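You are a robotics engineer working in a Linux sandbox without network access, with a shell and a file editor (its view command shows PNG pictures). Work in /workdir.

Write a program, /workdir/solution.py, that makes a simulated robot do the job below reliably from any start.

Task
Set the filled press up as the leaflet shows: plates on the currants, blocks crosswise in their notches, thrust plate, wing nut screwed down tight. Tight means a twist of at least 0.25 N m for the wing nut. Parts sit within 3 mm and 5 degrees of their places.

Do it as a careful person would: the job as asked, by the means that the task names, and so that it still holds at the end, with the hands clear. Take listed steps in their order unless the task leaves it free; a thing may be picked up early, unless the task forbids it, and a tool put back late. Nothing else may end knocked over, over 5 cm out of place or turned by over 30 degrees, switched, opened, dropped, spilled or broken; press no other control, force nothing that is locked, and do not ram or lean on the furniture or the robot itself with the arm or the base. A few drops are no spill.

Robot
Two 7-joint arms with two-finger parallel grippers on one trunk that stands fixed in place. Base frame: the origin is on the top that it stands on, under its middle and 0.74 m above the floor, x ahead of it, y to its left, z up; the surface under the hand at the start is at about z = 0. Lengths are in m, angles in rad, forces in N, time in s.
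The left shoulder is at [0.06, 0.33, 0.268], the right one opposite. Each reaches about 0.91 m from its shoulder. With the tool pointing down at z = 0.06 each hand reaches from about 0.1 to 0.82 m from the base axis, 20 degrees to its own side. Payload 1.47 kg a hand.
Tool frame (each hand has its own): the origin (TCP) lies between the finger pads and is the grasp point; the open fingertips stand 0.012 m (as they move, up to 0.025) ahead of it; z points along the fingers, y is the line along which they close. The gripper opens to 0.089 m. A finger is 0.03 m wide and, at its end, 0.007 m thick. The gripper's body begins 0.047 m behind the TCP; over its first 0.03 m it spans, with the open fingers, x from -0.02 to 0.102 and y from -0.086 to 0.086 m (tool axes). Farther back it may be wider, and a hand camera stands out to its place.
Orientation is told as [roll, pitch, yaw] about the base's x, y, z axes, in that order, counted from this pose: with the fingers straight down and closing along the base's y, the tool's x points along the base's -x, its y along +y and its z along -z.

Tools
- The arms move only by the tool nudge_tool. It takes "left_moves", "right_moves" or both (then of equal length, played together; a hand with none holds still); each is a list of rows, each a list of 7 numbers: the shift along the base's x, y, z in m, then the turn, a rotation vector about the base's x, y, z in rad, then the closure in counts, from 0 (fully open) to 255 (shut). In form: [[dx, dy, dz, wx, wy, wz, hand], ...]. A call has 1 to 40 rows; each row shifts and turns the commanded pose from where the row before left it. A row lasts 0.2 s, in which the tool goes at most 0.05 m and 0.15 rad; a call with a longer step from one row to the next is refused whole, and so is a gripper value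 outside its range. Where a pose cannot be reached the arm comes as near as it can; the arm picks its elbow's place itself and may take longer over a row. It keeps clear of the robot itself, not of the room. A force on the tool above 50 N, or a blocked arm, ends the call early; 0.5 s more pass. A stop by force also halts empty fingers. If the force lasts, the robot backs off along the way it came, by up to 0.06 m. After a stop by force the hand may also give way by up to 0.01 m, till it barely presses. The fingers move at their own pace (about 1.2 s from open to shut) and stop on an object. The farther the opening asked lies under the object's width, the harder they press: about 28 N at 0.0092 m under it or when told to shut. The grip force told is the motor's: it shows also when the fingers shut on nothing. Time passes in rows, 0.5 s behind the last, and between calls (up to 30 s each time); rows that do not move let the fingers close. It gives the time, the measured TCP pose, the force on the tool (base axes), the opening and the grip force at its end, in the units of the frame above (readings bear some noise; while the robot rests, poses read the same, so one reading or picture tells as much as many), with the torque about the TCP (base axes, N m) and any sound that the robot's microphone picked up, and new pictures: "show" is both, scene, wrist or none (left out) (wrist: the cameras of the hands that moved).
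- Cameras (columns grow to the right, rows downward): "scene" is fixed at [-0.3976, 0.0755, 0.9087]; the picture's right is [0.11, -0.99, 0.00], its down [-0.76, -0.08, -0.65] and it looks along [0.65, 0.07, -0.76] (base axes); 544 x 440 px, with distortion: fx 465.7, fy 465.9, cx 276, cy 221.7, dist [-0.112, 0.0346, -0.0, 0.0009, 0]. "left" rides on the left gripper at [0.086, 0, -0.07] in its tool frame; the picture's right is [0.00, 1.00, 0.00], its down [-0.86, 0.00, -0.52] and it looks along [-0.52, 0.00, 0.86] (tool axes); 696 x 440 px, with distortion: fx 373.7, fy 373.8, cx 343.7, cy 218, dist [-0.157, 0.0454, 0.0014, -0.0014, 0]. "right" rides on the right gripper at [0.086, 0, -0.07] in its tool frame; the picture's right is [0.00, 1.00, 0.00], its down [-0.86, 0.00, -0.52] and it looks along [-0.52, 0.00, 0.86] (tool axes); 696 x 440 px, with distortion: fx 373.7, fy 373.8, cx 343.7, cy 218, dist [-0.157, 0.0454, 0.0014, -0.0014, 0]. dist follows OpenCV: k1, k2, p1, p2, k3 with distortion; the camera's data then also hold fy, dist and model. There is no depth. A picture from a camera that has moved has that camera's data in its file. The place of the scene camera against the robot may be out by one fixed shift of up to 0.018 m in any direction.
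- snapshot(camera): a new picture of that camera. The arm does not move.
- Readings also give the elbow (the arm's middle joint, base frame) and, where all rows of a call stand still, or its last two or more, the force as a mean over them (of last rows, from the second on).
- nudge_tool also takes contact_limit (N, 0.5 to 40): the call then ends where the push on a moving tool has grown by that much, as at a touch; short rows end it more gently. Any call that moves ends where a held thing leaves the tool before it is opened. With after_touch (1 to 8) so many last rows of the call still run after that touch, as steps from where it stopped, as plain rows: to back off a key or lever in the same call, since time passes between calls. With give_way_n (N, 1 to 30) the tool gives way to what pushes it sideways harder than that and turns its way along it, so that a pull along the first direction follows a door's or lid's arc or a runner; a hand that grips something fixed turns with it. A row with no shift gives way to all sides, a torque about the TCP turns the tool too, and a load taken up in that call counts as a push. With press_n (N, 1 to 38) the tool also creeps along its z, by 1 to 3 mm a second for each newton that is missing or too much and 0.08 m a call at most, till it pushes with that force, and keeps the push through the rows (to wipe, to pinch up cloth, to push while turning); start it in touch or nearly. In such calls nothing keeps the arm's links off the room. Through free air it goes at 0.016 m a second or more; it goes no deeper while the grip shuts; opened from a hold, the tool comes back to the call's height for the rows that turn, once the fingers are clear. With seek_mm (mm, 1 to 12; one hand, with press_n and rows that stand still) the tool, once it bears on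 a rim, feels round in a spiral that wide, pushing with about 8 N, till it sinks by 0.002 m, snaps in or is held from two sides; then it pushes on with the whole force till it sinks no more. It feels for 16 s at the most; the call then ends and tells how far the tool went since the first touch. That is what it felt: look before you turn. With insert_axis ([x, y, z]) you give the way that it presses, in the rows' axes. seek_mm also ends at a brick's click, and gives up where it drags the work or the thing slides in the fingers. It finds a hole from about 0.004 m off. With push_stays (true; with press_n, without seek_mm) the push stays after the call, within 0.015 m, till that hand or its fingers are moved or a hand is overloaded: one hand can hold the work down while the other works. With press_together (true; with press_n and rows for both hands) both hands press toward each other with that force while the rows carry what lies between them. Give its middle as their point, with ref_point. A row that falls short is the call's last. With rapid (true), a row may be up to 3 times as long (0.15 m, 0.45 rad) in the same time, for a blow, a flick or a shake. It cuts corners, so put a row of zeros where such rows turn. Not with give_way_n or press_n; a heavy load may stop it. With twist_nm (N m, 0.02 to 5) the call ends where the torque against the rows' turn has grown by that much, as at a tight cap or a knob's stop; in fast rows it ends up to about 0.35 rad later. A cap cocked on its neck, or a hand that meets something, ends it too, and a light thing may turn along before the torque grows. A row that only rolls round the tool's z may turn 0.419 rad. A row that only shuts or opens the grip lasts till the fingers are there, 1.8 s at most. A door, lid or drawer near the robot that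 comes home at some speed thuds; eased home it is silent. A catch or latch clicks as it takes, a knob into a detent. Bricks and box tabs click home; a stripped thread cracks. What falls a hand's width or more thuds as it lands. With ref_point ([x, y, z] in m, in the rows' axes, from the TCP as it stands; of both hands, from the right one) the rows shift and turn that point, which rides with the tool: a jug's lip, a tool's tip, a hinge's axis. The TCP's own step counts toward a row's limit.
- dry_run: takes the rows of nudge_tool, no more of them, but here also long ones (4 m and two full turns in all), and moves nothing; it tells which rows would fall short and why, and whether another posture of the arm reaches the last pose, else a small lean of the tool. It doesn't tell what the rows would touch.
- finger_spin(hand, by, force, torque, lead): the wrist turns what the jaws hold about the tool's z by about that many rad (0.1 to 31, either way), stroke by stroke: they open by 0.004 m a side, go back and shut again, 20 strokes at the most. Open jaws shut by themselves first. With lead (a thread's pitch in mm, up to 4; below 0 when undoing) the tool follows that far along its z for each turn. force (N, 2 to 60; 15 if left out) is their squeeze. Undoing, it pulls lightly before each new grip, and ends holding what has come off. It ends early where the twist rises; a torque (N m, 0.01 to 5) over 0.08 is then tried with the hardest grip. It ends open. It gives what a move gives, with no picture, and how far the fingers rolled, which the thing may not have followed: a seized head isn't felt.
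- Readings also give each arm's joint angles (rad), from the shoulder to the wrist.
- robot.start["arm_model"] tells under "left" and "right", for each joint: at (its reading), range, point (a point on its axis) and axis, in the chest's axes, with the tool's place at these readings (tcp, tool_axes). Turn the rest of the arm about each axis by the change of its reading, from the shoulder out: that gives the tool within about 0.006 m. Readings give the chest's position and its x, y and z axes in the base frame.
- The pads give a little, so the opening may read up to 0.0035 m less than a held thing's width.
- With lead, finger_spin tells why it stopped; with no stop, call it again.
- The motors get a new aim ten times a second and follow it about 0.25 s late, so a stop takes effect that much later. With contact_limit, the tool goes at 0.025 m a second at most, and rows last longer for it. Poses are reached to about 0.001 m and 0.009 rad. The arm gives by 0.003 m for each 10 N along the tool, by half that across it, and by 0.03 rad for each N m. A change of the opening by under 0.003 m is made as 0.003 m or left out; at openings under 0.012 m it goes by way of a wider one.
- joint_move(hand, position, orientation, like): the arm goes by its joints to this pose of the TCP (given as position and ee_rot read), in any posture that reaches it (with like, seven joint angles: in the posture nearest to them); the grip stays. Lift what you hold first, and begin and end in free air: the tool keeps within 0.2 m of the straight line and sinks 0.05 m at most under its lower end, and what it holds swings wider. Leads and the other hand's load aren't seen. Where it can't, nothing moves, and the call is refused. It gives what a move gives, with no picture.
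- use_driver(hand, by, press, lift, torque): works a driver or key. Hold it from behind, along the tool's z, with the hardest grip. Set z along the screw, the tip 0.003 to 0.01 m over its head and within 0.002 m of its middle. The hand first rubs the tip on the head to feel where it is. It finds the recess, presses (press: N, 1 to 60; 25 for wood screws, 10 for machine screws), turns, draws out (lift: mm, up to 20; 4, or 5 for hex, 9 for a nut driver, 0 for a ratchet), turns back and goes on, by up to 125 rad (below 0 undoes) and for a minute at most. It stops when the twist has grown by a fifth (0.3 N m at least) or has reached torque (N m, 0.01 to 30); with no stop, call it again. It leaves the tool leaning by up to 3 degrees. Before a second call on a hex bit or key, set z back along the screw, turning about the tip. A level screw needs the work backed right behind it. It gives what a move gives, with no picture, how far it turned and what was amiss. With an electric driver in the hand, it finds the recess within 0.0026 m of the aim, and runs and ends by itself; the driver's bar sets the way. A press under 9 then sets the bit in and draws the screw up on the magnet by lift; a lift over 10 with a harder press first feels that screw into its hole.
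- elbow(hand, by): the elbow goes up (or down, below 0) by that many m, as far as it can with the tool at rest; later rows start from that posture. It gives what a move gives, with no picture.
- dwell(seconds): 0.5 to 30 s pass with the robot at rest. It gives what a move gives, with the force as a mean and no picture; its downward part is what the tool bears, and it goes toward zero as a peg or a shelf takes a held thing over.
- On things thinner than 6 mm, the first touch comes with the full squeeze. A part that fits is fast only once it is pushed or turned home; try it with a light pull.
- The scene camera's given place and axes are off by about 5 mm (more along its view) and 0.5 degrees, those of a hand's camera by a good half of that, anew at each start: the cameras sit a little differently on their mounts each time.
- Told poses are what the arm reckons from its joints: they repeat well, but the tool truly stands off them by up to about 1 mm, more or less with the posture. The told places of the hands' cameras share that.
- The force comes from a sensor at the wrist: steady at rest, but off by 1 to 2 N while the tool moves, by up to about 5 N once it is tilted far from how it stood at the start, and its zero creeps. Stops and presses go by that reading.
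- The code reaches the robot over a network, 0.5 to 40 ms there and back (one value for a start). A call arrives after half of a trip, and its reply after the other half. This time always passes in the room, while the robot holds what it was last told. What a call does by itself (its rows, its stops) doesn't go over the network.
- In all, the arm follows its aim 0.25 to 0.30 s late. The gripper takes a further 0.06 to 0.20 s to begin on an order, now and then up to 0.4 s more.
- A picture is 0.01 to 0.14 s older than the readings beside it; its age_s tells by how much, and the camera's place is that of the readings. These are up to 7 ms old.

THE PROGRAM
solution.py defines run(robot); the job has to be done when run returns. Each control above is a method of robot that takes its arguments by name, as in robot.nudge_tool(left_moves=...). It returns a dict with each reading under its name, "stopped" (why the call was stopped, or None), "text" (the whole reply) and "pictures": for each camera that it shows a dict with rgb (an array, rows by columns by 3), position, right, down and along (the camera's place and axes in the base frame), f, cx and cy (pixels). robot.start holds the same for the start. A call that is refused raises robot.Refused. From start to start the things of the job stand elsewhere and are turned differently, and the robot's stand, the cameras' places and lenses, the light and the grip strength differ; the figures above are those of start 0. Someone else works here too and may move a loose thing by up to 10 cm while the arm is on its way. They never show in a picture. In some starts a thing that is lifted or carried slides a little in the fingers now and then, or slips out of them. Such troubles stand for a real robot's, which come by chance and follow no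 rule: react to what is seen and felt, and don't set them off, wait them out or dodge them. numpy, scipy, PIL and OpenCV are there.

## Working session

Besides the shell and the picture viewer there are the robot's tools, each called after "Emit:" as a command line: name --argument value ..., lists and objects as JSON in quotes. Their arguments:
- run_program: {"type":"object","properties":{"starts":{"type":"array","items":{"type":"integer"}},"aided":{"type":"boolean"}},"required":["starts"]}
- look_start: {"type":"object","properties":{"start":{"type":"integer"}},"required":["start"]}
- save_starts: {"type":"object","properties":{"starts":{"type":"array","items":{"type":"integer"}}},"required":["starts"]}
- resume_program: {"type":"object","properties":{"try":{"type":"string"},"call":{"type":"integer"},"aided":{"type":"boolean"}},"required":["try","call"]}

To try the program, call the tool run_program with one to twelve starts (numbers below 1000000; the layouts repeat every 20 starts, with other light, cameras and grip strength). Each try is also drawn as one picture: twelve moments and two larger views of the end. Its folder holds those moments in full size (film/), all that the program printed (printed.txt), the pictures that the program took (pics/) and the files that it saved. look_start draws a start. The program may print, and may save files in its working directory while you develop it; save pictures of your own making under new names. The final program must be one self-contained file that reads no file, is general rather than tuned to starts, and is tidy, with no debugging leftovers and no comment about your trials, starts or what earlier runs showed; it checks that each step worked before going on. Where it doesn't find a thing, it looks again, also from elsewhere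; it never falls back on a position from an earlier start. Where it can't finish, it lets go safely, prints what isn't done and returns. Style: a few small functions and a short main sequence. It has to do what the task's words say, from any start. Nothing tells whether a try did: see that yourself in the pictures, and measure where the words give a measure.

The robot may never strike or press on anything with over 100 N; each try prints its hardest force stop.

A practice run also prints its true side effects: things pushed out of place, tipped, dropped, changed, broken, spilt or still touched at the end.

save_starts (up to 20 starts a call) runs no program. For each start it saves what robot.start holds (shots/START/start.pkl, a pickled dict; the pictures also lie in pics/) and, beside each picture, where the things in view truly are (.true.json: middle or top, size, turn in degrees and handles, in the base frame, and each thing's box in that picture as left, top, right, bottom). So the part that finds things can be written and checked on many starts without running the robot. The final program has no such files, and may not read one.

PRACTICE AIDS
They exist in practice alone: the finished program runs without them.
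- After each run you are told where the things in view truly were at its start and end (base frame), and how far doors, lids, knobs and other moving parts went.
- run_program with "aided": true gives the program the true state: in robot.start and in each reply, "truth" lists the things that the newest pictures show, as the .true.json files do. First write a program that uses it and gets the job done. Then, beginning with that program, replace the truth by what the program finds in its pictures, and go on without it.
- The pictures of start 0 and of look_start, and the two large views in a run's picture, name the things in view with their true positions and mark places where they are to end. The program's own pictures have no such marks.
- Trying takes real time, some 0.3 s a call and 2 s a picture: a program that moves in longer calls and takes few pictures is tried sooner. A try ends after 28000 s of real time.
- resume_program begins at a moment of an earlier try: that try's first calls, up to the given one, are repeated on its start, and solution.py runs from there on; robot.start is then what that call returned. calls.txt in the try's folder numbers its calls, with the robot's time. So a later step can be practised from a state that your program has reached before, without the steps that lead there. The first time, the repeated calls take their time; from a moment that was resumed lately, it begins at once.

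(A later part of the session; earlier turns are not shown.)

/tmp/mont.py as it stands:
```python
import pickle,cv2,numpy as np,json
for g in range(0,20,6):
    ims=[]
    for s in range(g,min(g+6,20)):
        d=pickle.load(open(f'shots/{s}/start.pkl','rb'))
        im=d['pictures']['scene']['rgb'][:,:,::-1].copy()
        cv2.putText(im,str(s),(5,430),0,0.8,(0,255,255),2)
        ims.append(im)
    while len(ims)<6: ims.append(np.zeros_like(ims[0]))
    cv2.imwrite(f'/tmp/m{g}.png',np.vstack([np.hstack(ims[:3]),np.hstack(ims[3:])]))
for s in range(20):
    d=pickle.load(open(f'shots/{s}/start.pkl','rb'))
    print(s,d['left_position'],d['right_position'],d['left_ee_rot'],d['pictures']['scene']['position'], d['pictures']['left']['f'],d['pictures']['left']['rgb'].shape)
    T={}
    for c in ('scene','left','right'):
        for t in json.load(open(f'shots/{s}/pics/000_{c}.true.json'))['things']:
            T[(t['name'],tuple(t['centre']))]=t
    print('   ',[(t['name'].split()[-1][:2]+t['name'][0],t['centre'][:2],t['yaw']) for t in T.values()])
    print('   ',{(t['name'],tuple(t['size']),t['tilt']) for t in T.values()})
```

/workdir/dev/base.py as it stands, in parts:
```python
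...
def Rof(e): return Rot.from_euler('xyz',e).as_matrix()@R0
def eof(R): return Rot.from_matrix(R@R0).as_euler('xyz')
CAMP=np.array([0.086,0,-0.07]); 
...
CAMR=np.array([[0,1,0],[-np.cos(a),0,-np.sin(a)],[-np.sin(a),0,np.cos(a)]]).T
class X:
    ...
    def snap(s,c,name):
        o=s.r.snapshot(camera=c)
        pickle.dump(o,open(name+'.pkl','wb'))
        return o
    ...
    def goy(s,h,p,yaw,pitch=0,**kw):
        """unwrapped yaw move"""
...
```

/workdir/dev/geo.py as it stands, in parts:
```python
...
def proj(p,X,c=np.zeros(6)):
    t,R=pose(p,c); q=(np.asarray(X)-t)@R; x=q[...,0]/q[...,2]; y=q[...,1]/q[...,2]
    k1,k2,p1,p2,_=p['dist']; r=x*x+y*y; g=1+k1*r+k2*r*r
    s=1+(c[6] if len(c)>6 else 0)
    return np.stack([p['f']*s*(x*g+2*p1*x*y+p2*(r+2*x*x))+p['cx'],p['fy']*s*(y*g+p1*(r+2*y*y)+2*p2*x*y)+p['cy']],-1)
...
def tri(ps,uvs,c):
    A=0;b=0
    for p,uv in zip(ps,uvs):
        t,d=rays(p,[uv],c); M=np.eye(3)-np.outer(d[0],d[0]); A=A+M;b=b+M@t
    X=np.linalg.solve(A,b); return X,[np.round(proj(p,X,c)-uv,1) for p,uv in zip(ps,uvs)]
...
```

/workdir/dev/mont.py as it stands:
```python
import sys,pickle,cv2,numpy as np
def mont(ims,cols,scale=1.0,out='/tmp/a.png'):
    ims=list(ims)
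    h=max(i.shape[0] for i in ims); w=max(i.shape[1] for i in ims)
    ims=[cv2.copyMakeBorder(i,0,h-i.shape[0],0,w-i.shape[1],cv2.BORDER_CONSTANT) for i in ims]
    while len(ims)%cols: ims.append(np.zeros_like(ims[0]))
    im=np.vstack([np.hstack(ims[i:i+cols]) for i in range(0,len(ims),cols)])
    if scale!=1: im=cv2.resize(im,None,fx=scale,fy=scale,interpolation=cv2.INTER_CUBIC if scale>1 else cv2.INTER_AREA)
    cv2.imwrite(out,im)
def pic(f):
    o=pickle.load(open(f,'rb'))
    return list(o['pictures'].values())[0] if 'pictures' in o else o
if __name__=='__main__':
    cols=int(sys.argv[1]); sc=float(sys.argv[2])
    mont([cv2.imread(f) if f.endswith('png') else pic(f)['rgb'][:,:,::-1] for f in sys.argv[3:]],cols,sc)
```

View /tmp/a.png

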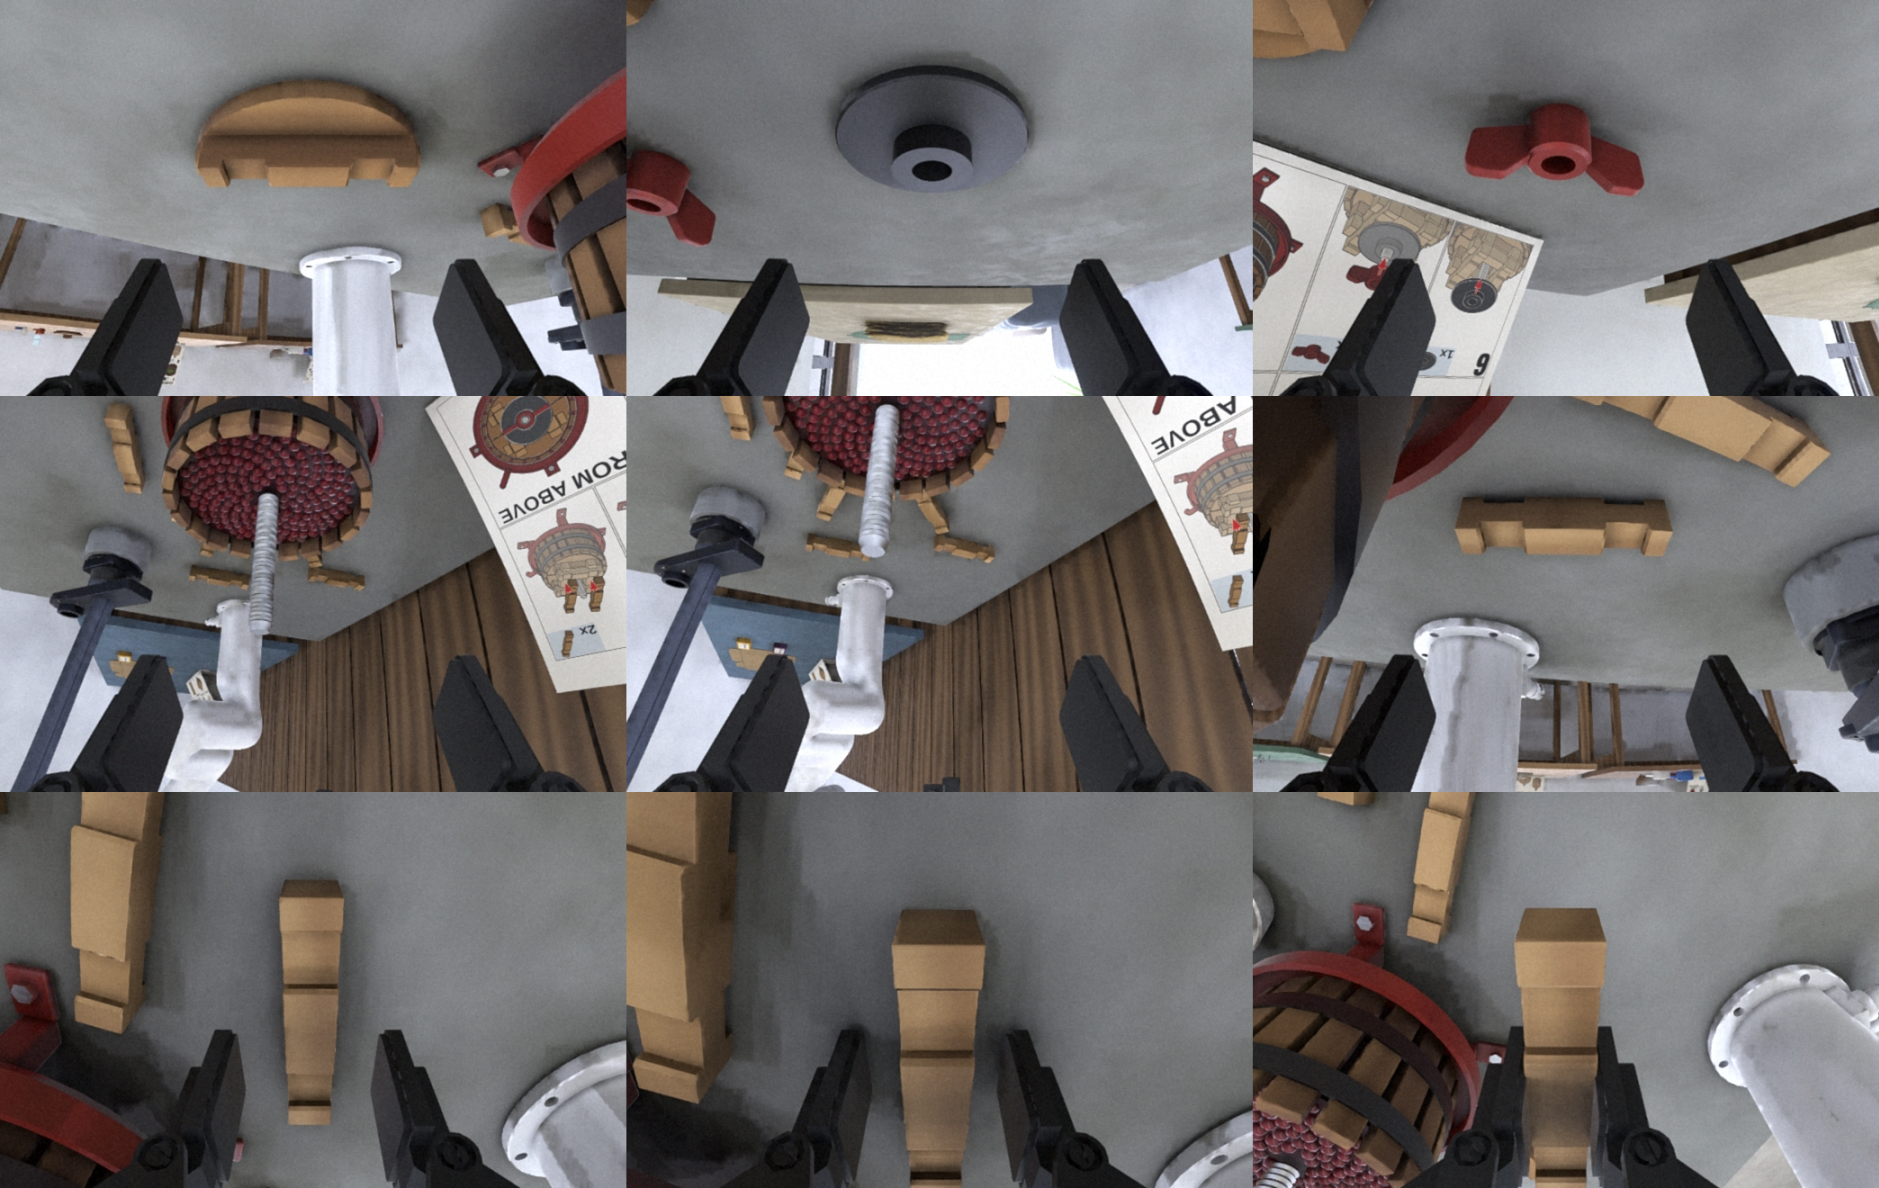

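```bash
cd /workdir && cat >> dev/geo.py <<'E'
def rect(p,o,u,v,ur,vr,res,c=np.zeros(6),grid=0.01):
    us=np.arange(ur[0],ur[1],res); vs=np.arange(vr[1],vr[0],-res)
    X=np.array(o)+us[None,:,None]*np.array(u)+vs[:,None,None]*np.array(v)
    m=proj(p,X,c).astype(np.float32)
    im=cv2.remap(p['rgb'][:,:,::-1].copy(),m[...,0],m[...,1],cv2.INTER_CUBIC)
    im=np.clip(255*(im/255.)**0.75,0,255).astype(np.uint8)
    if grid:
        for a in np.arange(np.ceil(ur[0]/grid),ur[1]/grid):
            for b in np.arange(np.ceil(vr[0]/grid),vr[1]/grid):
                q=(int(round((a*grid-ur[0])/res)),int(round((vr[1]-b*grid)/res)))
                cv2.drawMarker(im,q,(0,255,0) if a*b else (255,0,0),cv2.MARKER_CROSS,7)
    return im
def uv(deg):
    a=np.radians(deg); return np.array([np.cos(a),np.sin(a),0]),np.array([-np.sin(a),np.cos(a),0])
Z=np.array([0,0,1.])
E
cat > /tmp/r.py <<'E'
from geo import *
c=np.array([0.3,0.2,3.5,0.4,0.6,-2])/1000
R='runs/005_start11/'; Q='runs/004_start11/'
u,v=uv(57); o=np.array([0.1702,0.1571,0])
ims=[rect(pic(R+'sideblock.pkl'),o-v*0.01,u,Z,(-0.075,0.075),(-0.005,0.04),0.00016,c)]
ims+=[rect(pic(Q+'block2.pkl'),o+Z*0.024,u,v,(-0.075,0.075),(-0.0225,0.0225),0.00016,c)]
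u,v=uv(-99); o=np.array([0.328,0.341,0])
ims+=[rect(pic(R+'sideplate0.pkl'),o+v*0.0045,u,Z,(-0.075,0.075),(-0.005,0.04),0.00016,c)]
ims+=[rect(pic(Q+'plate2.pkl'),o+Z*0.032,u,v,(-0.075,0.075),(-0.0225,0.0225),0.00016,c)]
ims+=[rect(pic(Q+'plate2.pkl'),o+Z*0.01,u,v,(-0.075,0.075),(-0.04,0.005),0.00016,c)]
u,v=uv(-116); o=np.array([0.679,0.385,0])
ims+=[rect(pic(R+'sidenut.pkl'),o-v*0.004,u,Z,(-0.075,0.075),(-0.005,0.04),0.00016,c)]
mont(ims,2)
E
PYTHONPATH=$PYTHONPATH:dev python3 /tmp/r.py
```

```text
(no output)
```

View /tmp/a.png

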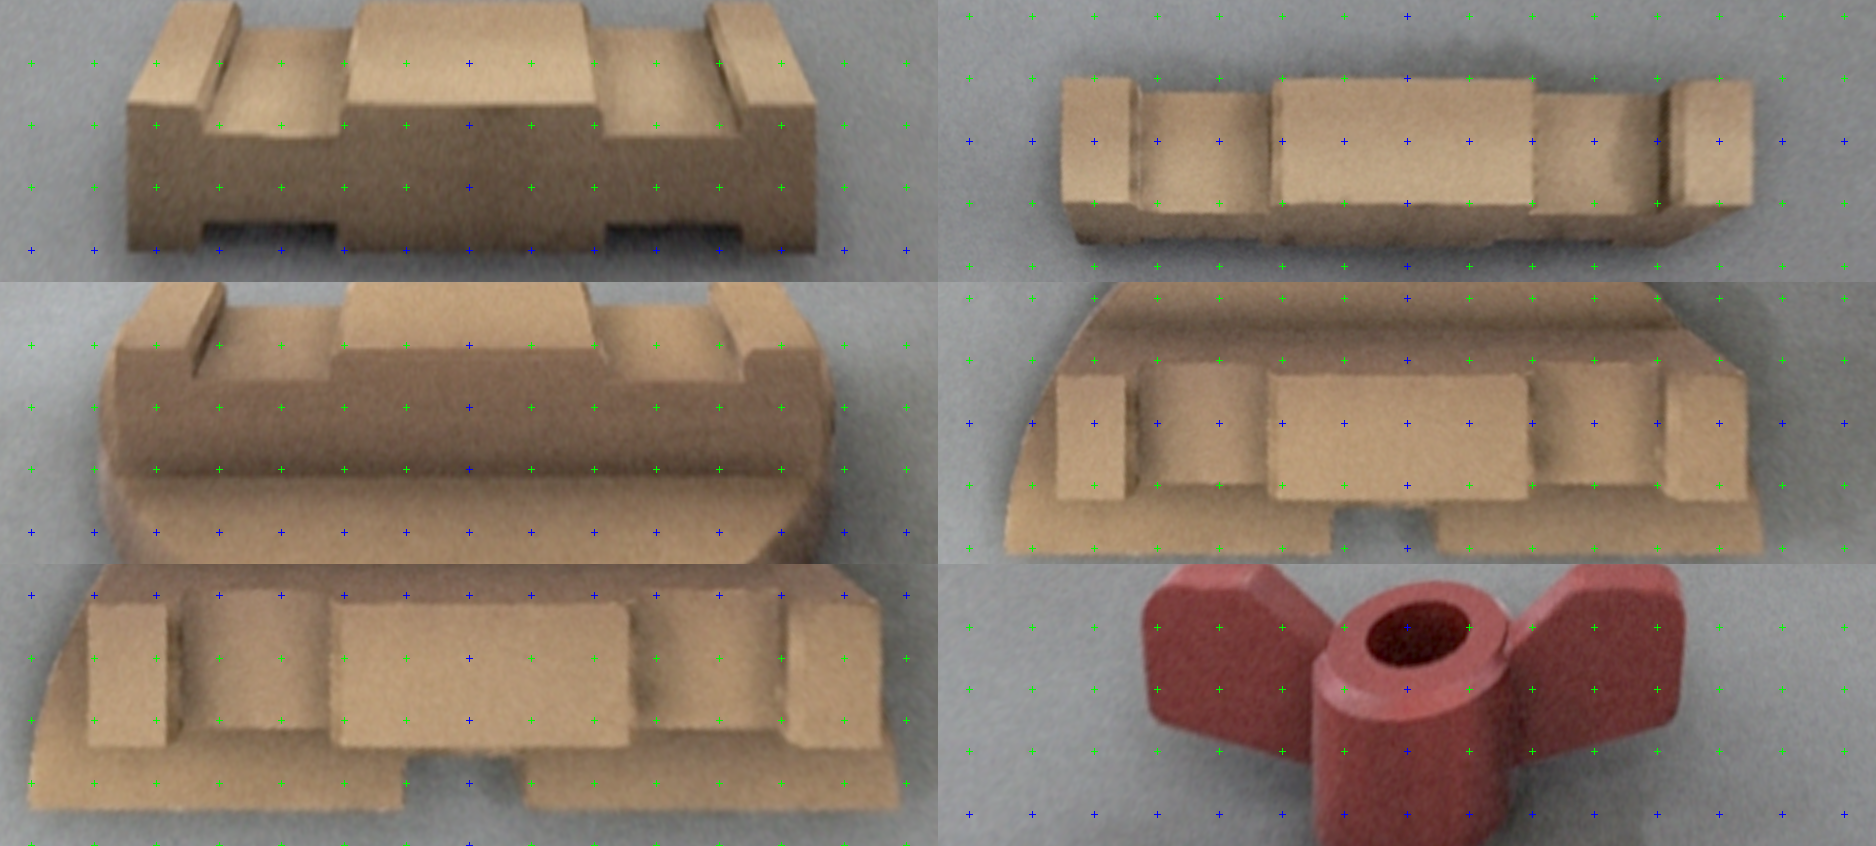

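```bash
cd /workdir && cat dev/base.py > solution.py && cat >> solution.py <<'E'
def run(robot):
    x=X(robot)
    x.goy('right',[0.25,-0.3,0.4],0)
    x.goy('left',[0.36,0.13,0.33],0.8)
    log=[]
    def do(tag,rows,**kw):
        o=robot.nudge_tool(left_moves=rows,**kw)
        log.append((tag,np.sum(rows,0)[:6],o['left_position'],o['left_ee_rot'],o['left_joint angles'],o['left_wrist_force'],o['clock']))
    Z=[0]*7
    do('0',[Z]*3)
    for k,st in ((0,0.0002),(1,0.0002),(2,0.0002),(5,0.002)):
        for sg in (1,-1):
            for i in range(14):
                r=[0]*7; r[k]=st*sg; do('ax%d'%k,[r,Z])
    for i in range(4):
        do('up',[[0,0,0.01,0,0,0,0]]); do('down',[[0,0,-0.01,0,0,0,0],Z])
    for i in range(3):
        do('upc',[[0,0,0.01,0,0,0,0]]); do('downc',[[0,0,-0.001,0,0,0,0]]*10,contact_limit=5)
    for i in range(3):
        do('upp',[[0,0,0.0,0,0,0,0]]*2,press_n=1)
    pickle.dump(log,open('log.pkl','wb'))
E
```

```text
(no output)
```

Emit:
run_program --starts '[11]'

```text
start 11: the program ran to its end; ended at 131 s after 132 calls; force stops 0; side effects: none; picture: runs/006_start11/film.png
truly, at the start (base frame, m): pressing plate middle [0.328, 0.341, 0.016], turned -99.0 degrees; pressing plate middle [0.565, 0.29, 0.016], turned -114.0 degrees; press block middle [0.197, 0.073, 0.012], turned 38.0 degrees; press block middle [0.182, -0.016, 0.012], turned -140.0 degrees; press block middle [0.296, -0.087, 0.012], turned -87.0 degrees; press block middle [0.317, -0.216, 0.012], turned -41.0 degrees; press block middle [0.17, 0.157, 0.012], turned -123.0 degrees; press block middle [0.108, -0.144, 0.012], turned -40.0 degrees; thrust plate middle [0.554, 0.479, 0.009], turned -138.0 degrees; wing nut middle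 [0.679, 0.385, 0.018], turned -116.0 degrees; juice dish middle [0.346, 0.007, 0.013], turned -135.0 degrees; leaflet middle [0.714, 0.142, 0.133], turned -146.0 degrees
truly, at the end (base frame, m): pressing plate middle [0.328, 0.341, 0.016], turned -99.0 degrees; pressing plate middle [0.565, 0.29, 0.016], turned -114.0 degrees; press block middle [0.197, 0.073, 0.012], turned 38.0 degrees; press block middle [0.182, -0.016, 0.012], turned -140.0 degrees; press block middle [0.296, -0.087, 0.012], turned -87.0 degrees; press block middle [0.317, -0.216, 0.012], turned -41.0 degrees; press block middle [0.17, 0.157, 0.012], turned -123.0 degrees; press block middle [0.108, -0.144, 0.012], turned -40.0 degrees; thrust plate middle [0.554, 0.479, 0.009], turned -138.0 degrees; wing nut middle [0.679, 0.385, 0.018], turned -116.0 degrees; juice dish middle [0.346, 0.007, 0.013], turned -135.0 degrees; leaflet middle [0.714, 0.142, 0.133], turned -146.0 degrees
goy right [ 0.25 -0.3   0.4 ] 0 -> [0.2498, -0.3001, 0.4] [0.002, -0.002, 0.0] [0.476, -0.923, -0.141, 2.234, -0.115, 1.822, -2.779] [-0.117, -0.43, 0.4859] None []
goy left [0.36 0.13 0.33] 0.8 -> [0.3601, 0.13, 0.3299] [0.002, -0.002, 0.801] [1.435, -0.532, -0.646, 2.128, -0.314, 1.461, -1.443] [0.0759, 0.446, 0.5419] None []
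```

```bash
cd /workdir && python3 - <<'E'
import pickle,numpy as np
np.set_printoptions(linewidth=200,suppress=True)
L=pickle.load(open('runs/006_start11/log.pkl','rb'))
c=np.zeros(6); p0=np.array([0.36,0.13,0.33]); q0=np.array(L[0][4]); last=None
for t,d,p,e,q,f,cl in L:
    c+=d
    s=' '.join('%5.1f'%v for v in (np.array(p)-p0)*1000)+' | '+' '.join('%3d'%round(v) for v in (np.array(e)-[0,0,0.8])*1000)+' | '+' '.join('%3d'%round(v) for v in np.degrees(np.array(q)-q0)*10)
    k=np.round(np.degrees(np.array(q)-q0)*10)
    if last is None or abs(k-last).max()>0 or t[:2]!='ax': print(t,'%.1f %.1f %.1f %.0f'%tuple(c[[0,1,2,5]]*1000),'|',s)
    last=k
E
```

```text
0 0.0 0.0 0.0 0 |  -0.2  -0.3   0.3 |   0   0  -2 |   0   0   0   0   0   0   0
ax0 0.8 0.0 0.0 0 |   0.9  -0.6   0.2 |   0   0  -2 |   0   2  -1  -1   0  -1  -1
ax0 1.2 0.0 0.0 0 |   1.1   0.5   0.2 |   0   0  -2 |  -1   1  -1   0   0   0  -2
ax0 1.8 0.0 0.0 0 |   2.1   0.2   0.3 |   0   0  -2 |   0   3  -3  -2   0  -1  -3
ax0 2.0 0.0 0.0 0 |   2.0   0.2   0.3 |   0   0  -2 |   0   2  -3  -2   0  -1  -3
ax0 2.4 0.0 0.0 0 |   2.0   0.2   0.3 |   0   0  -2 |   0   3  -3  -2   0  -1  -3
ax0 2.8 0.0 0.0 0 |   3.1   0.1   0.2 |   0   0  -2 |   0   4  -4  -3   1  -2  -5
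ax0 2.4 0.0 0.0 0 |   1.9   0.2   0.0 |   0   0  -2 |  -1   2  -3  -1   0  -1  -3
ax0 2.2 0.0 0.0 0 |   2.0   0.1   0.1 |   0   0  -2 |   0   3  -3  -2   0  -1  -3
ax0 2.0 0.0 0.0 0 |   2.0   0.1   0.1 |   0   0  -2 |  -1   3  -3  -2   0  -1  -3
ax0 1.8 0.0 0.0 0 |   2.0   0.1   0.1 |   0   0  -2 |   0   3  -3  -2   0  -1  -3
ax0 1.4 0.0 0.0 0 |   2.0   0.1   0.1 |   0   0  -2 |  -1   3  -3  -2   0  -1  -3
ax0 1.2 0.0 0.0 0 |   1.0   0.5   0.0 |   0   0  -2 |  -1   1  -1   0   0  -1  -2
ax0 0.4 0.0 0.0 0 |  -0.2  -0.1  -0.2 |   0   0  -2 |  -1   0   1   1   0  -1   0
ax0 0.2 0.0 0.0 0 |  -0.1  -0.1  -0.2 |   0   0  -2 |  -1   0   1   1   0  -1  -1
ax1 0.0 0.6 0.0 0 |   0.2   1.0  -0.1 |   0   0  -2 |  -2  -1   0   2   0   0  -1
ax1 0.0 1.6 0.0 0 |   0.3   1.7  -0.1 |   0   0  -2 |  -3  -2   0   2  -1   0  -2
ax1 0.0 2.6 0.0 0 |  -0.2   2.2   0.1 |   0   0  -2 |  -4  -3   1   3  -1   1  -2
ax1 0.0 1.6 0.0 0 |  -0.3   1.3   0.1 |   0  -2  -2 |  -3  -2   2   2   0   0  -1
ax1 0.0 0.4 0.0 0 |  -0.4   0.4   0.2 |   0   0  -2 |  -3  -1   2   2   0   0  -1
ax2 0.0 0.0 0.2 0 |   0.5   0.3   1.1 |   0   0  -2 |  -2   1   1  -1   1   1  -2
ax2 0.0 0.0 0.4 0 |  -0.3   0.3   0.6 |   0   0  -2 |  -3   0   2   1   1   0  -1
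ax2 0.0 0.0 0.8 0 |   0.0   0.1   1.3 |   0   0  -2 |  -3   0   2  -1   1   1  -1
ax2 0.0 0.0 1.6 0 |  -0.2   0.2   2.3 |   0   0  -2 |  -3   0   2  -2   1   3  -2
ax2 0.0 0.0 2.6 0 |  -0.1   0.2   3.5 |   0   0  -2 |  -3   0   3  -4   2   4  -2
ax2 0.0 0.0 2.2 0 |  -0.1   0.3   2.1 |   0   0  -2 |  -3   0   2  -2   1   3  -2
ax2 0.0 0.0 1.8 0 |  -0.1   0.3   2.2 |   0   0  -2 |  -3   0   3  -2   1   3  -2
ax2 0.0 0.0 1.6 0 |  -0.1   0.3   2.2 |   0   0  -2 |  -3   0   2  -2   1   3  -2
ax2 0.0 0.0 1.4 0 |  -0.1   0.3   2.2 |   0   0  -2 |  -3   0   3  -2   1   3  -2
ax2 0.0 0.0 1.2 0 |  -0.1   0.3   2.2 |   0   0  -2 |  -3   0   2  -2   1   3  -2
ax2 0.0 0.0 1.0 0 |  -0.3   0.4   1.1 |   0   0  -2 |  -3   0   2   0   1   1  -2
ax2 0.0 0.0 0.0 0 |  -0.1   0.5  -0.1 |   0   0  -2 |  -4   0   2   1   1  -1  -2
ax5 0.0 0.0 0.0 4 |  -0.1   0.5  -0.1 |   0  -2   6 |  -5   0   3   2   1  -1   3
ax5 0.0 0.0 0.0 12 |  -0.2   0.5  -0.2 |   0  -2  15 |  -6   1   4   2   2  -1   7
ax5 0.0 0.0 0.0 22 |  -0.2   0.5  -0.2 |   0  -2  24 |  -8   1   5   2   3  -1  11
ax5 0.0 0.0 0.0 18 |  -0.1   0.6  -0.3 |   0  -2  15 |  -7   1   4   2   2  -1   7
ax5 0.0 0.0 0.0 8 |   0.0   0.2   0.9 |   0   0   6 |  -6   1   4   0   2   0   2
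ax5 0.0 0.0 0.0 0 |   0.0   0.3   0.7 |   0  -2  -2 |  -5   1   3   0   2   1  -2
up 0.0 0.0 10.0 0 |  -0.8  -0.3  10.3 |   0   0  -2 |  -4   3   8 -16   6  15  -3
down 0.0 0.0 0.0 0 |  -0.3   0.3   0.2 |   0  -2  -2 |  -7   2   5   1   3  -1  -3
up 0.0 0.0 10.0 0 |  -0.5   0.4  10.5 |   0   0  -2 |  -7   4   9 -16   7  15  -5
down 0.0 0.0 0.0 0 |  -0.2   0.0   0.0 |   2  -2  -2 | -10   3   7   1   4  -2  -5
up 0.0 0.0 10.0 0 |  -0.2   0.0  10.7 |   0   0  -2 |   2   1   3 -17   2  16  -1
down 0.0 0.0 0.0 0 |  -0.4   0.3   0.0 |   0  -2  -2 |  -1  -1   1   1   0   0   0
up 0.0 0.0 10.0 0 |  -0.6   0.1  10.7 |   0  -2  -2 |  -1   2   5 -17   4  16  -2
down 0.0 0.0 0.0 0 |  -0.1  -0.2   0.4 |   2  -2  -2 |  -4   2   2   0   2   0  -2
upc 0.0 0.0 10.0 0 |  -0.6   0.1  10.7 |   0  -2  -2 |  -4   3   7 -17   5  15  -4
downc 0.0 0.0 -0.0 0 |   0.1  -0.3   0.8 |   0  -2  -2 |  -6   3   4  -1   3   0  -4
upc 0.0 0.0 10.0 0 |  -0.3  -0.2   9.8 |   0   0  -2 |  -7   4   8 -16   6  13  -5
downc 0.0 0.0 -0.0 0 |  -0.2   0.3   0.2 |   2  -2  -2 |  -9   3   6   1   4  -1  -4
upc 0.0 0.0 10.0 0 |   0.1   0.0  10.0 |   0  -2  -2 |   7   0  -1 -17   0  16   1
downc 0.0 0.0 -0.0 0 |   0.0   0.2  -0.1 |   2  -2  -2 |   4  -2  -3   1  -2   1   2
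upp 0.0 0.0 -0.0 0 |  -0.3   0.1  -0.9 |   0  -2  -2 |   3  -2  -3   2  -2  -1   2
upp 0.0 0.0 -0.0 0 |   0.1   0.0  -1.7 |   0  -2  -2 |   3  -2  -3   4  -3  -2   2
upp 0.0 0.0 -0.0 0 |   0.1   0.3  -3.1 |   0  -2  -2 |   3  -2  -3   6  -3  -4   2
```

```bash
cd /workdir && cat > /tmp/r.py <<'E'
from geo import *
c=np.array([0.3,0.2,3.5,0.4,0.6,-2])/1000
R='runs/005_start11/'; Q='runs/004_start11/'
ps=[pic(Q+f'press{i}.pkl') for i in (0,1,2,5)]
uvs=np.array([(472,196),(1404-835,205),(525,914-528),(1086-835,775-528)])/1.2-0.1
X,r=tri(ps,uvs,c); print(X,r)
o=np.array([X[0],X[1],0])
ims=[]
for n in ('sidepress0','sidepress1'):
    p=pic(R+n+'.pkl'); d=o-p['position']; u=np.cross(d,Z); u/=np.linalg.norm(u)
    ims.append(rect(p,o,u,Z,(-0.1,0.1),(0.07,0.27),0.0003,c))
u,v=uv(0)
for z in (0.13,):
  for p in (ps[1],ps[3]):
    ims.append(rect(p,o+Z*z,u,v,(-0.1,0.1),(-0.1,0.1),0.0003,c))
mont(ims,2)
# plane sweep for heights
ps=[pic(Q+f'press{i}.pkl') for i in range(7)]
g=np.mgrid[-0.1:0.1:0.0005,-0.1:0.1:0.0005]; rr=np.hypot(*g)
for name,m in (('curr',(rr<0.06)&(rr>0.03)),('rim',(rr>0.07)&(rr<0.084))):
    out=[]
    for z in np.arange(0.09,0.15,0.001):
        P=o+np.c_[g[0][m],g[1][m],np.full(m.sum(),z)]
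        V=[]
        for p in ps:
            q=proj(p,P,c).astype(np.float32)[:len(P)//100*100].reshape(100,-1,2); V.append(cv2.remap(p['rgb'][:,:,0].astype(np.float32),q[...,0],q[...,1],1,borderValue=np.nan).ravel())
        out.append((np.nanmean(np.nanstd(V,0)),z))
    print(name,sorted(out)[:4])
E
PYTHONPATH=$PYTHONPATH:dev python3 /tmp/r.py
```

```text
[0.34531474 0.14880982 0.23097661] [array([-0.5,  1. ]), array([-0.,  1.]), array([ 0.3, -1.1]), array([-1.5, -0.3])]
curr [(np.float32(18.89602), np.float64(0.12000000000000002)), (np.float32(18.992607), np.float64(0.12100000000000002)), (np.float32(19.237326), np.float64(0.11900000000000002)), (np.float32(19.510498), np.float64(0.12200000000000003))]
rim [(np.float32(17.909954), np.float64(0.13200000000000003)), (np.float32(18.31009), np.float64(0.13100000000000003)), (np.float32(18.375494), np.float64(0.13300000000000003)), (np.float32(19.296776), np.float64(0.13000000000000003))]
```

View /tmp/a.png

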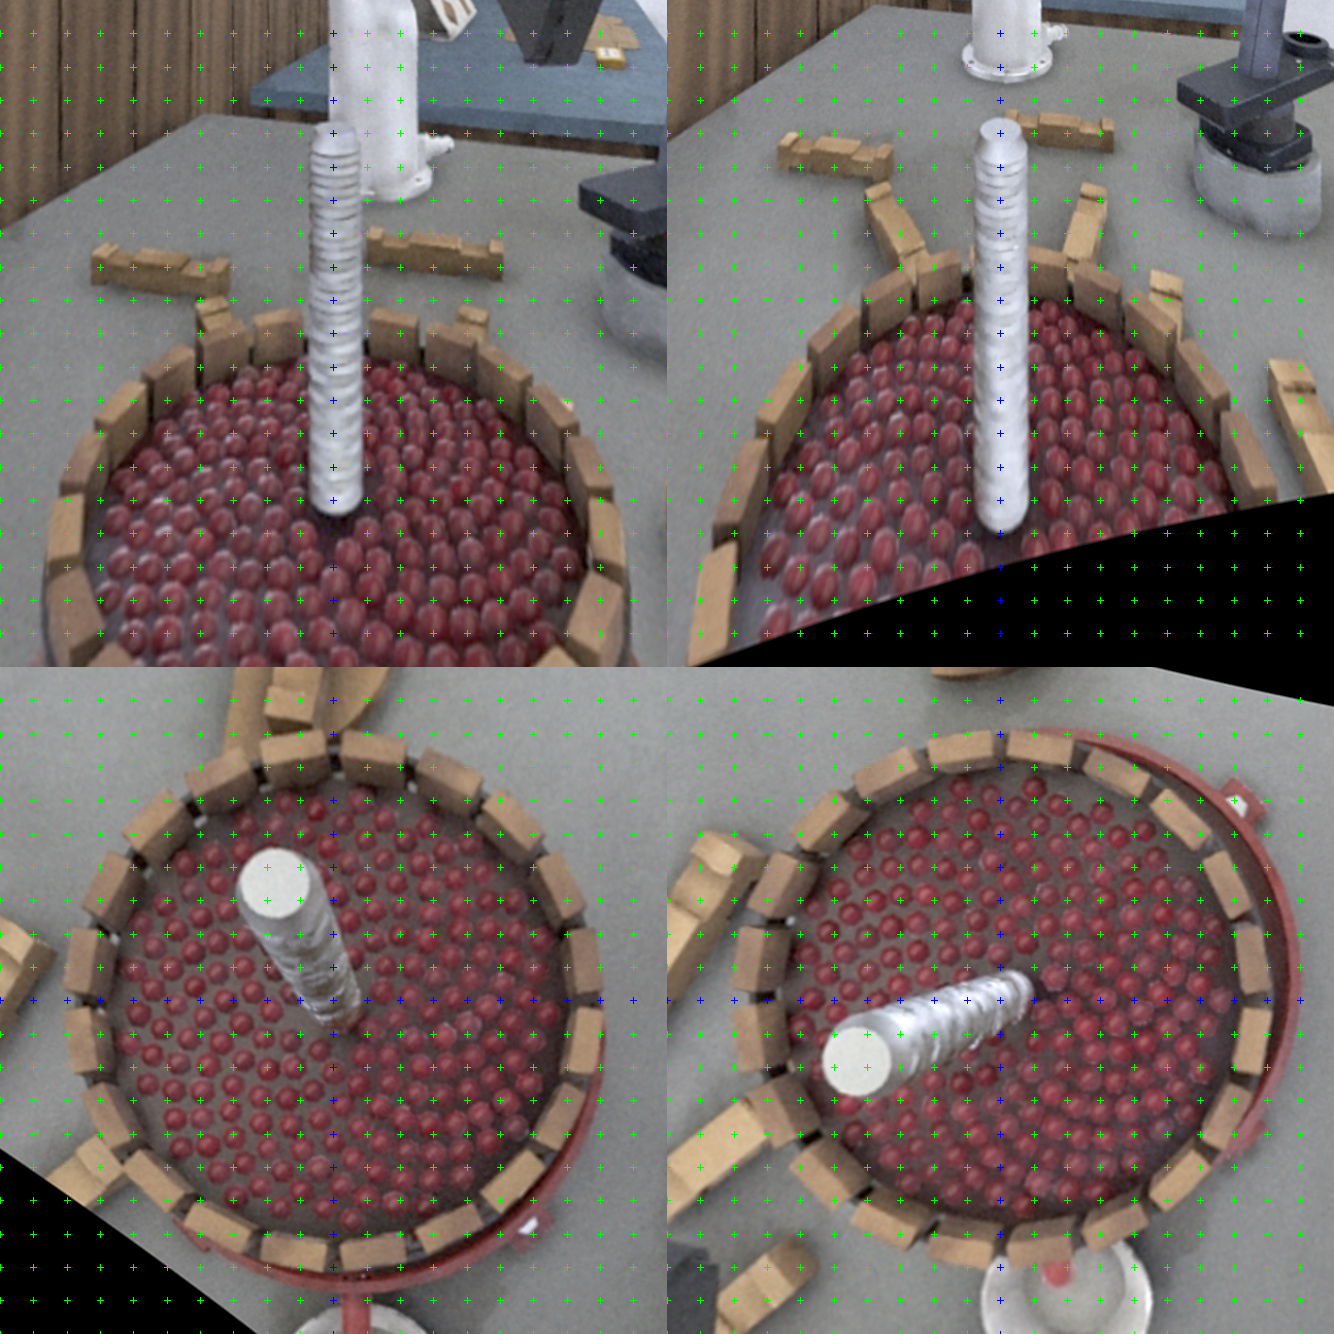

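```bash
cd /workdir && cat > dev/kin0.py <<'E'
class Kin:
    def __init__(s,start,h):
        m=start['arm_model'][h]; s.at=np.array(m['at']); s.lim=np.array(m['range'])
        ch=np.array(start['chest position']); s.P=np.array(m['point'])+ch; s.A=np.array(m['axis']); s.A/=np.linalg.norm(s.A,axis=1)[:,None]
        s.tcp=np.array(m['tcp'])+ch; s.R=np.array(m['tool_axes']).T
    def fk(s,q):
        Rs=Rot.from_rotvec(s.A*(q-s.at)[:,None]).as_matrix()
        R=np.eye(3);t=np.zeros(3);P=[];A=[]
        for i in range(7):
            P.append(R@s.P[i]+t);A.append(R@s.A[i])
            t=R@(s.P[i]-Rs[i]@s.P[i])+t;R=R@Rs[i]
        return R@s.tcp+t,R@s.R,np.array(P),np.array(A)
    def ik(s,p,R,q):
        q=np.array(q,float)
        for _ in range(80):
            t,Q,P,A=s.fk(q); e=np.r_[p-t,0.3*Rot.from_matrix(R@Q.T).as_rotvec()]
            if np.linalg.norm(e)<1e-4: return q
            J=np.r_[np.cross(A,t-P).T,0.3*A.T]
            d=J.T@np.linalg.solve(J@J.T+1e-4*np.eye(6),e); q=np.clip(q+d*min(1,0.3/abs(d).max()),s.lim[:,0]+0.03,s.lim[:,1]-0.03)
        return None
E
cat dev/base.py dev/kin0.py > /tmp/k.py; cat >> /tmp/k.py <<'E'
np.set_printoptions(precision=4,suppress=True)
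st=pickle.load(open('shots/11/start.pkl','rb'))
for h in ('left','right'):
    k=Kin(st,h)
    for q in (np.zeros(7),np.array([0,0,0,np.pi,0,0,0]),np.array([0,0,0,np.pi/2,0,np.pi/2,0])):
        t,R,P,A=k.fk(q); print(h,q,t,eof(R)); print(np.c_[P,A])
k=Kin(st,'left')
for q,p in (([2.279, -1.278, -1.698, 1.351, -1.262, 1.513, -2.283],[0.6929, 0.3913, 0.1049]),([1.047, -0.857, 0.058, 3.114, 0.052, 0.883, 1.517],[0.1554, 0.1498, 0.0963])):
    print(k.fk(np.array(q))[0]-p)
E
python3 /tmp/k.py | head -25;python3 /tmp/k.py | tail -10
```

```text
left [0. 0. 0. 0. 0. 0. 0.] [-0.0412  0.3301  1.1503] [ 3.1415 -0.0001  0.0001]
[[ 0.06    0.33    0.2681  0.      0.     -1.    ]
 [ 0.06    0.33    0.2681 -0.0001  1.      0.    ]
 [ 0.06    0.33    0.5611 -0.0001 -0.     -1.    ]
 [ 0.1125  0.33    0.5611  0.      1.     -0.0001]
 [ 0.0349  0.33    0.9035  0.0001 -0.0002 -1.    ]
 [ 0.0349  0.33    0.9035  0.      1.     -0.0001]
 [-0.0412  0.3301  1.0005  0.0001 -0.0001 -1.    ]]
left [0.     0.     0.     3.1416 0.     0.     0.    ] [ 0.2661  0.33   -0.0282] [0.     0.0001 3.1415]
[[ 0.06    0.33    0.2681  0.      0.     -1.    ]
 [ 0.06    0.33    0.2681 -0.0001  1.      0.    ]
 [ 0.06    0.33    0.5611 -0.0001 -0.     -1.    ]
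 [ 0.1125  0.33    0.5611  0.      1.     -0.0001]
 [ 0.1901  0.33    0.2186 -0.0001 -0.      1.    ]
 [ 0.1901  0.33    0.2186  0.      1.     -0.0001]
 [ 0.2661  0.33    0.1216 -0.0001  0.      1.    ]]
left [0.     0.     0.     1.5708 0.     1.5708 0.    ] [0.531  0.33   0.3919] [0.0001 0.0001 3.1415]
[[ 0.06    0.33    0.2681  0.      0.     -1.    ]
 [ 0.06    0.33    0.2681 -0.0001  1.      0.    ]
 [ 0.06    0.33    0.5611 -0.0001 -0.     -1.    ]
 [ 0.1125  0.33    0.5611  0.      1.     -0.0001]
 [ 0.4549  0.33    0.6387 -1.     -0.0001 -0.0001]
 [ 0.4549  0.33    0.6387 -0.      1.     -0.0001]
 [ 0.531   0.33    0.5417 -0.0001  0.0001  1.    ]]
right [0. 0. 0. 0. 0. 0. 0.] [-0.041  -0.33    1.1504] [ 3.1415  0.0001 -0.    ]
right [0.     0.     0.     1.5708 0.     1.5708 0.    ] [ 0.531  -0.3301  0.3918] [-0.     -0.0001 -3.1416]
[[ 0.06   -0.33    0.2681  0.      0.      1.    ]
 [ 0.06   -0.33    0.2681 -0.      1.      0.    ]
 [ 0.0601 -0.33    0.5611  0.0001 -0.      1.    ]
 [ 0.1125 -0.33    0.5611  0.0001  1.      0.    ]
 [ 0.455  -0.33    0.6386  1.      0.     -0.0001]
 [ 0.455  -0.33    0.6386 -0.      1.      0.    ]
 [ 0.531  -0.33    0.5416 -0.0001  0.     -1.    ]]
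[-0.0002 -0.0001 -0.0003]
[-0.0003  0.0004 -0.0005]
```

```bash
cd /workdir && cat dev/base.py dev/kin0.py > solution.py && cat >> solution.py <<'E'
import time
def run(robot):
    x=X(robot); K={h:Kin(robot.start,h) for h in ('left','right')}
    def jm(h,p,R,seed):
        q=K[h].ik(np.array(p),R,seed); t=x.last['clock']
        x.last=robot.joint_move(hand=h,position=list(map(float,p)),orientation=list(map(float,eof(R))),like=list(map(float,q)))
        print('jm',h,np.round(q,3),x.last[h+'_joint angles'],x.last[h+'_position'],round(x.last['clock']-t,1),x.last['stopped'],x.last['text'].split('\n')[-1])
    def shot(n):
        x.last=robot.dwell(seconds=0.5)
        o=x.snap('left',n); o['state']=x.last; pickle.dump(o,open(n+'.pkl','wb'))
    jm('right',[0.33,-0.05,0.38],Rof([0,0,np.pi]),[0.8,0,0,2,0,1.3,0.8])
    al=np.array([0,-1,0.]); ri=np.cross(al,[0,0,-1]); dn=np.cross(al,ri); R=np.c_[ri,dn,al]@CAMR.T
    jm('left',np.array([0.33,0.27,0.52])-R@CAMP,R,x.last['left_joint angles'])
    for g in (0,140,197):
        x.last=robot.nudge_tool(right_moves=[[0,0,0,0,0,0,g]]); shot(f'gx{g}')
    jm('right',[0.33,-0.03,0.38],Rof([0,0,np.pi/2]),[0.8,0,0,2,0,1.3,2.3])
    for g in (197,170,140,0):
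        x.last=robot.nudge_tool(right_moves=[[0,0,0,0,0,0,g]]); shot(f'gy{g}'); print(g,x.last['right_grip_width'])
    jm('left',[0.33,0.33,0.40],Rof([0,0,np.pi/2]),[0,0,0,2,0,1.3,-1.5])
    jm('right',[0.3,-0.15,0.40],Rof([0,0,np.pi]),[0.6,0,0,2,0,1.3,0.6])
    jm('left',[0.33,0.2,0.40],Rof([0,-0.3,np.pi*1.12]),[0.4,0,0,2,0,1.3,0.7]); shot('mast0')
    jm('left',[0.33,0.2,0.50],Rof([0,-1.1,np.pi*1.12]),x.last['left_joint angles']); shot('mast1')
    jm('left',[0.33,0.33,0.40],Rof([0,0,np.pi]),[0,0,0,2,0,1.3,0])
    for p in ([0.0,0.05,0.3],[0.184,0.349,0.04],[0.9,0.3,0.04],[0.4,0.3,0.04]):
        o=robot.dry_run(left_moves=[[*(np.array(p)-[0.33,0.33,0.4]).tolist(),0,0,0,0]]); print(p,o)
    try: robot.joint_move(hand='left',position=[0.0,0.03,0.3],orientation=[0,0,0])
    except robot.Refused as e: print('refused',e)
E
```

```text
(no output)
```

Emit:
run_program --starts '[11]'

```text
start 11: the program crashed; ended at 4 s after 1 calls; force stops 0; side effects: none; picture: runs/007_start11/film.png
truly, at the start (base frame, m): pressing plate middle [0.328, 0.341, 0.016], turned -99.0 degrees; pressing plate middle [0.565, 0.29, 0.016], turned -114.0 degrees; press block middle [0.197, 0.073, 0.012], turned 38.0 degrees; press block middle [0.182, -0.016, 0.012], turned -140.0 degrees; press block middle [0.296, -0.087, 0.012], turned -87.0 degrees; press block middle [0.317, -0.216, 0.012], turned -41.0 degrees; press block middle [0.17, 0.157, 0.012], turned -123.0 degrees; press block middle [0.108, -0.144, 0.012], turned -40.0 degrees; thrust plate middle [0.554, 0.479, 0.009], turned -138.0 degrees; wing nut middle [0.679, 0.385, 0.018], turned -116.0 degrees; juice dish middle [0.346, 0.007, 0.013], turned -135.0 degrees; leaflet middle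 [0.714, 0.142, 0.133], turned -146.0 degrees
truly, at the end (base frame, m): pressing plate middle [0.328, 0.341, 0.016], turned -99.0 degrees; pressing plate middle [0.565, 0.29, 0.016], turned -114.0 degrees; press block middle [0.197, 0.073, 0.012], turned 38.0 degrees; press block middle [0.182, -0.016, 0.012], turned -140.0 degrees; press block middle [0.296, -0.087, 0.012], turned -87.0 degrees; press block middle [0.317, -0.216, 0.012], turned -41.0 degrees; press block middle [0.17, 0.157, 0.012], turned -123.0 degrees; press block middle [0.108, -0.144, 0.012], turned -40.0 degrees; thrust plate middle [0.554, 0.479, 0.009], turned -138.0 degrees; wing nut middle [0.679, 0.385, 0.018], turned -116.0 degrees; juice dish middle [0.346, 0.007, 0.013], turned -135.0 degrees
jm right [ 0.802 -0.287  0.002  1.9    0.     1.528  0.803] [0.747, -0.288, 0.047, 1.902, 0.012, 1.525, 0.791] [0.3299, -0.0498, 0.38] 4.5 None chest axes: [[1.0, 0.0, 0.0], [0.0, 1.0, 0.0], [0.0, 0.0, 1.0]]
Traceback (most recent call last):
  File "solution.py", line 87, in run
    jm('left',np.array([0.33,0.27,0.52])-R@CAMP,R,x.last['left_joint angles'])
    ~~^^^^^^^^^^^^^^^^^^^^^^^^^^^^^^^^^^^^^^^^^^^^^^^^^^^^^^^^^^^^^^^^^^^^^^^^
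  File "solution.py", line 80, in jm
    x.last=robot.joint_move(hand=h,position=list(map(float,p)),orientation=list(map(float,eof(R))),like=list(map(float,q)))
                                                                                                             ~~~^^^^^^^^^
TypeError: 'NoneType' object is not iterable
```

```bash
cd /workdir && python3 - <<'E'
s=open('solution.py').read()
s=s.replace("q=K[h].ik(np.array(p),R,seed); t=x.last['clock']","""rng=np.random.default_rng(0); qs=[K[h].ik(np.array(p),R,np.array(seed)+rng.normal(size=7)*(0 if i==0 else 0.7)) for i in range(30)]
        q=min([q for q in qs if q is not None],key=lambda q:np.linalg.norm(q-seed)); t=x.last['clock']""")
s=s.replace("R,x.last['left_joint angles'])\n    for g","R,[1.2,-0.8,-0.5,1.8,0.8,1.2,-2.0])\n    for g")
open('solution.py','w').write(s)
E
cat dev/base.py dev/kin0.py > /tmp/k.py; cat >> /tmp/k.py <<'E'
np.set_printoptions(precision=2,suppress=True)
st=pickle.load(open('shots/11/start.pkl','rb')); k=Kin(st,'left')
al=np.array([0,-1,0.]); ri=np.cross(al,[0,0,-1]); dn=np.cross(al,ri); R=np.c_[ri,dn,al]@CAMR.T
rng=np.random.default_rng(0)
for i in range(12): print(k.ik(np.array([0.33,0.27,0.52])-R@CAMP,R,np.array([1.2,-0.8,-0.5,1.8,0.8,1.2,-2.0])+rng.normal(size=7)*0.7))
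E
python3 /tmp/k.py
```

```text
None
[ 1.97 -0.83 -0.83  1.43  3.02 -1.35 -0.58]
None
None
None
[ 0.6  -0.72 -0.42  2.02  0.72  1.5   1.87]
None
[ 0.47 -0.69 -0.36  2.02  0.78  1.56  1.82]
[ 0.44 -0.68 -0.35  2.01  0.8   1.57  1.81]
None
None
None
```

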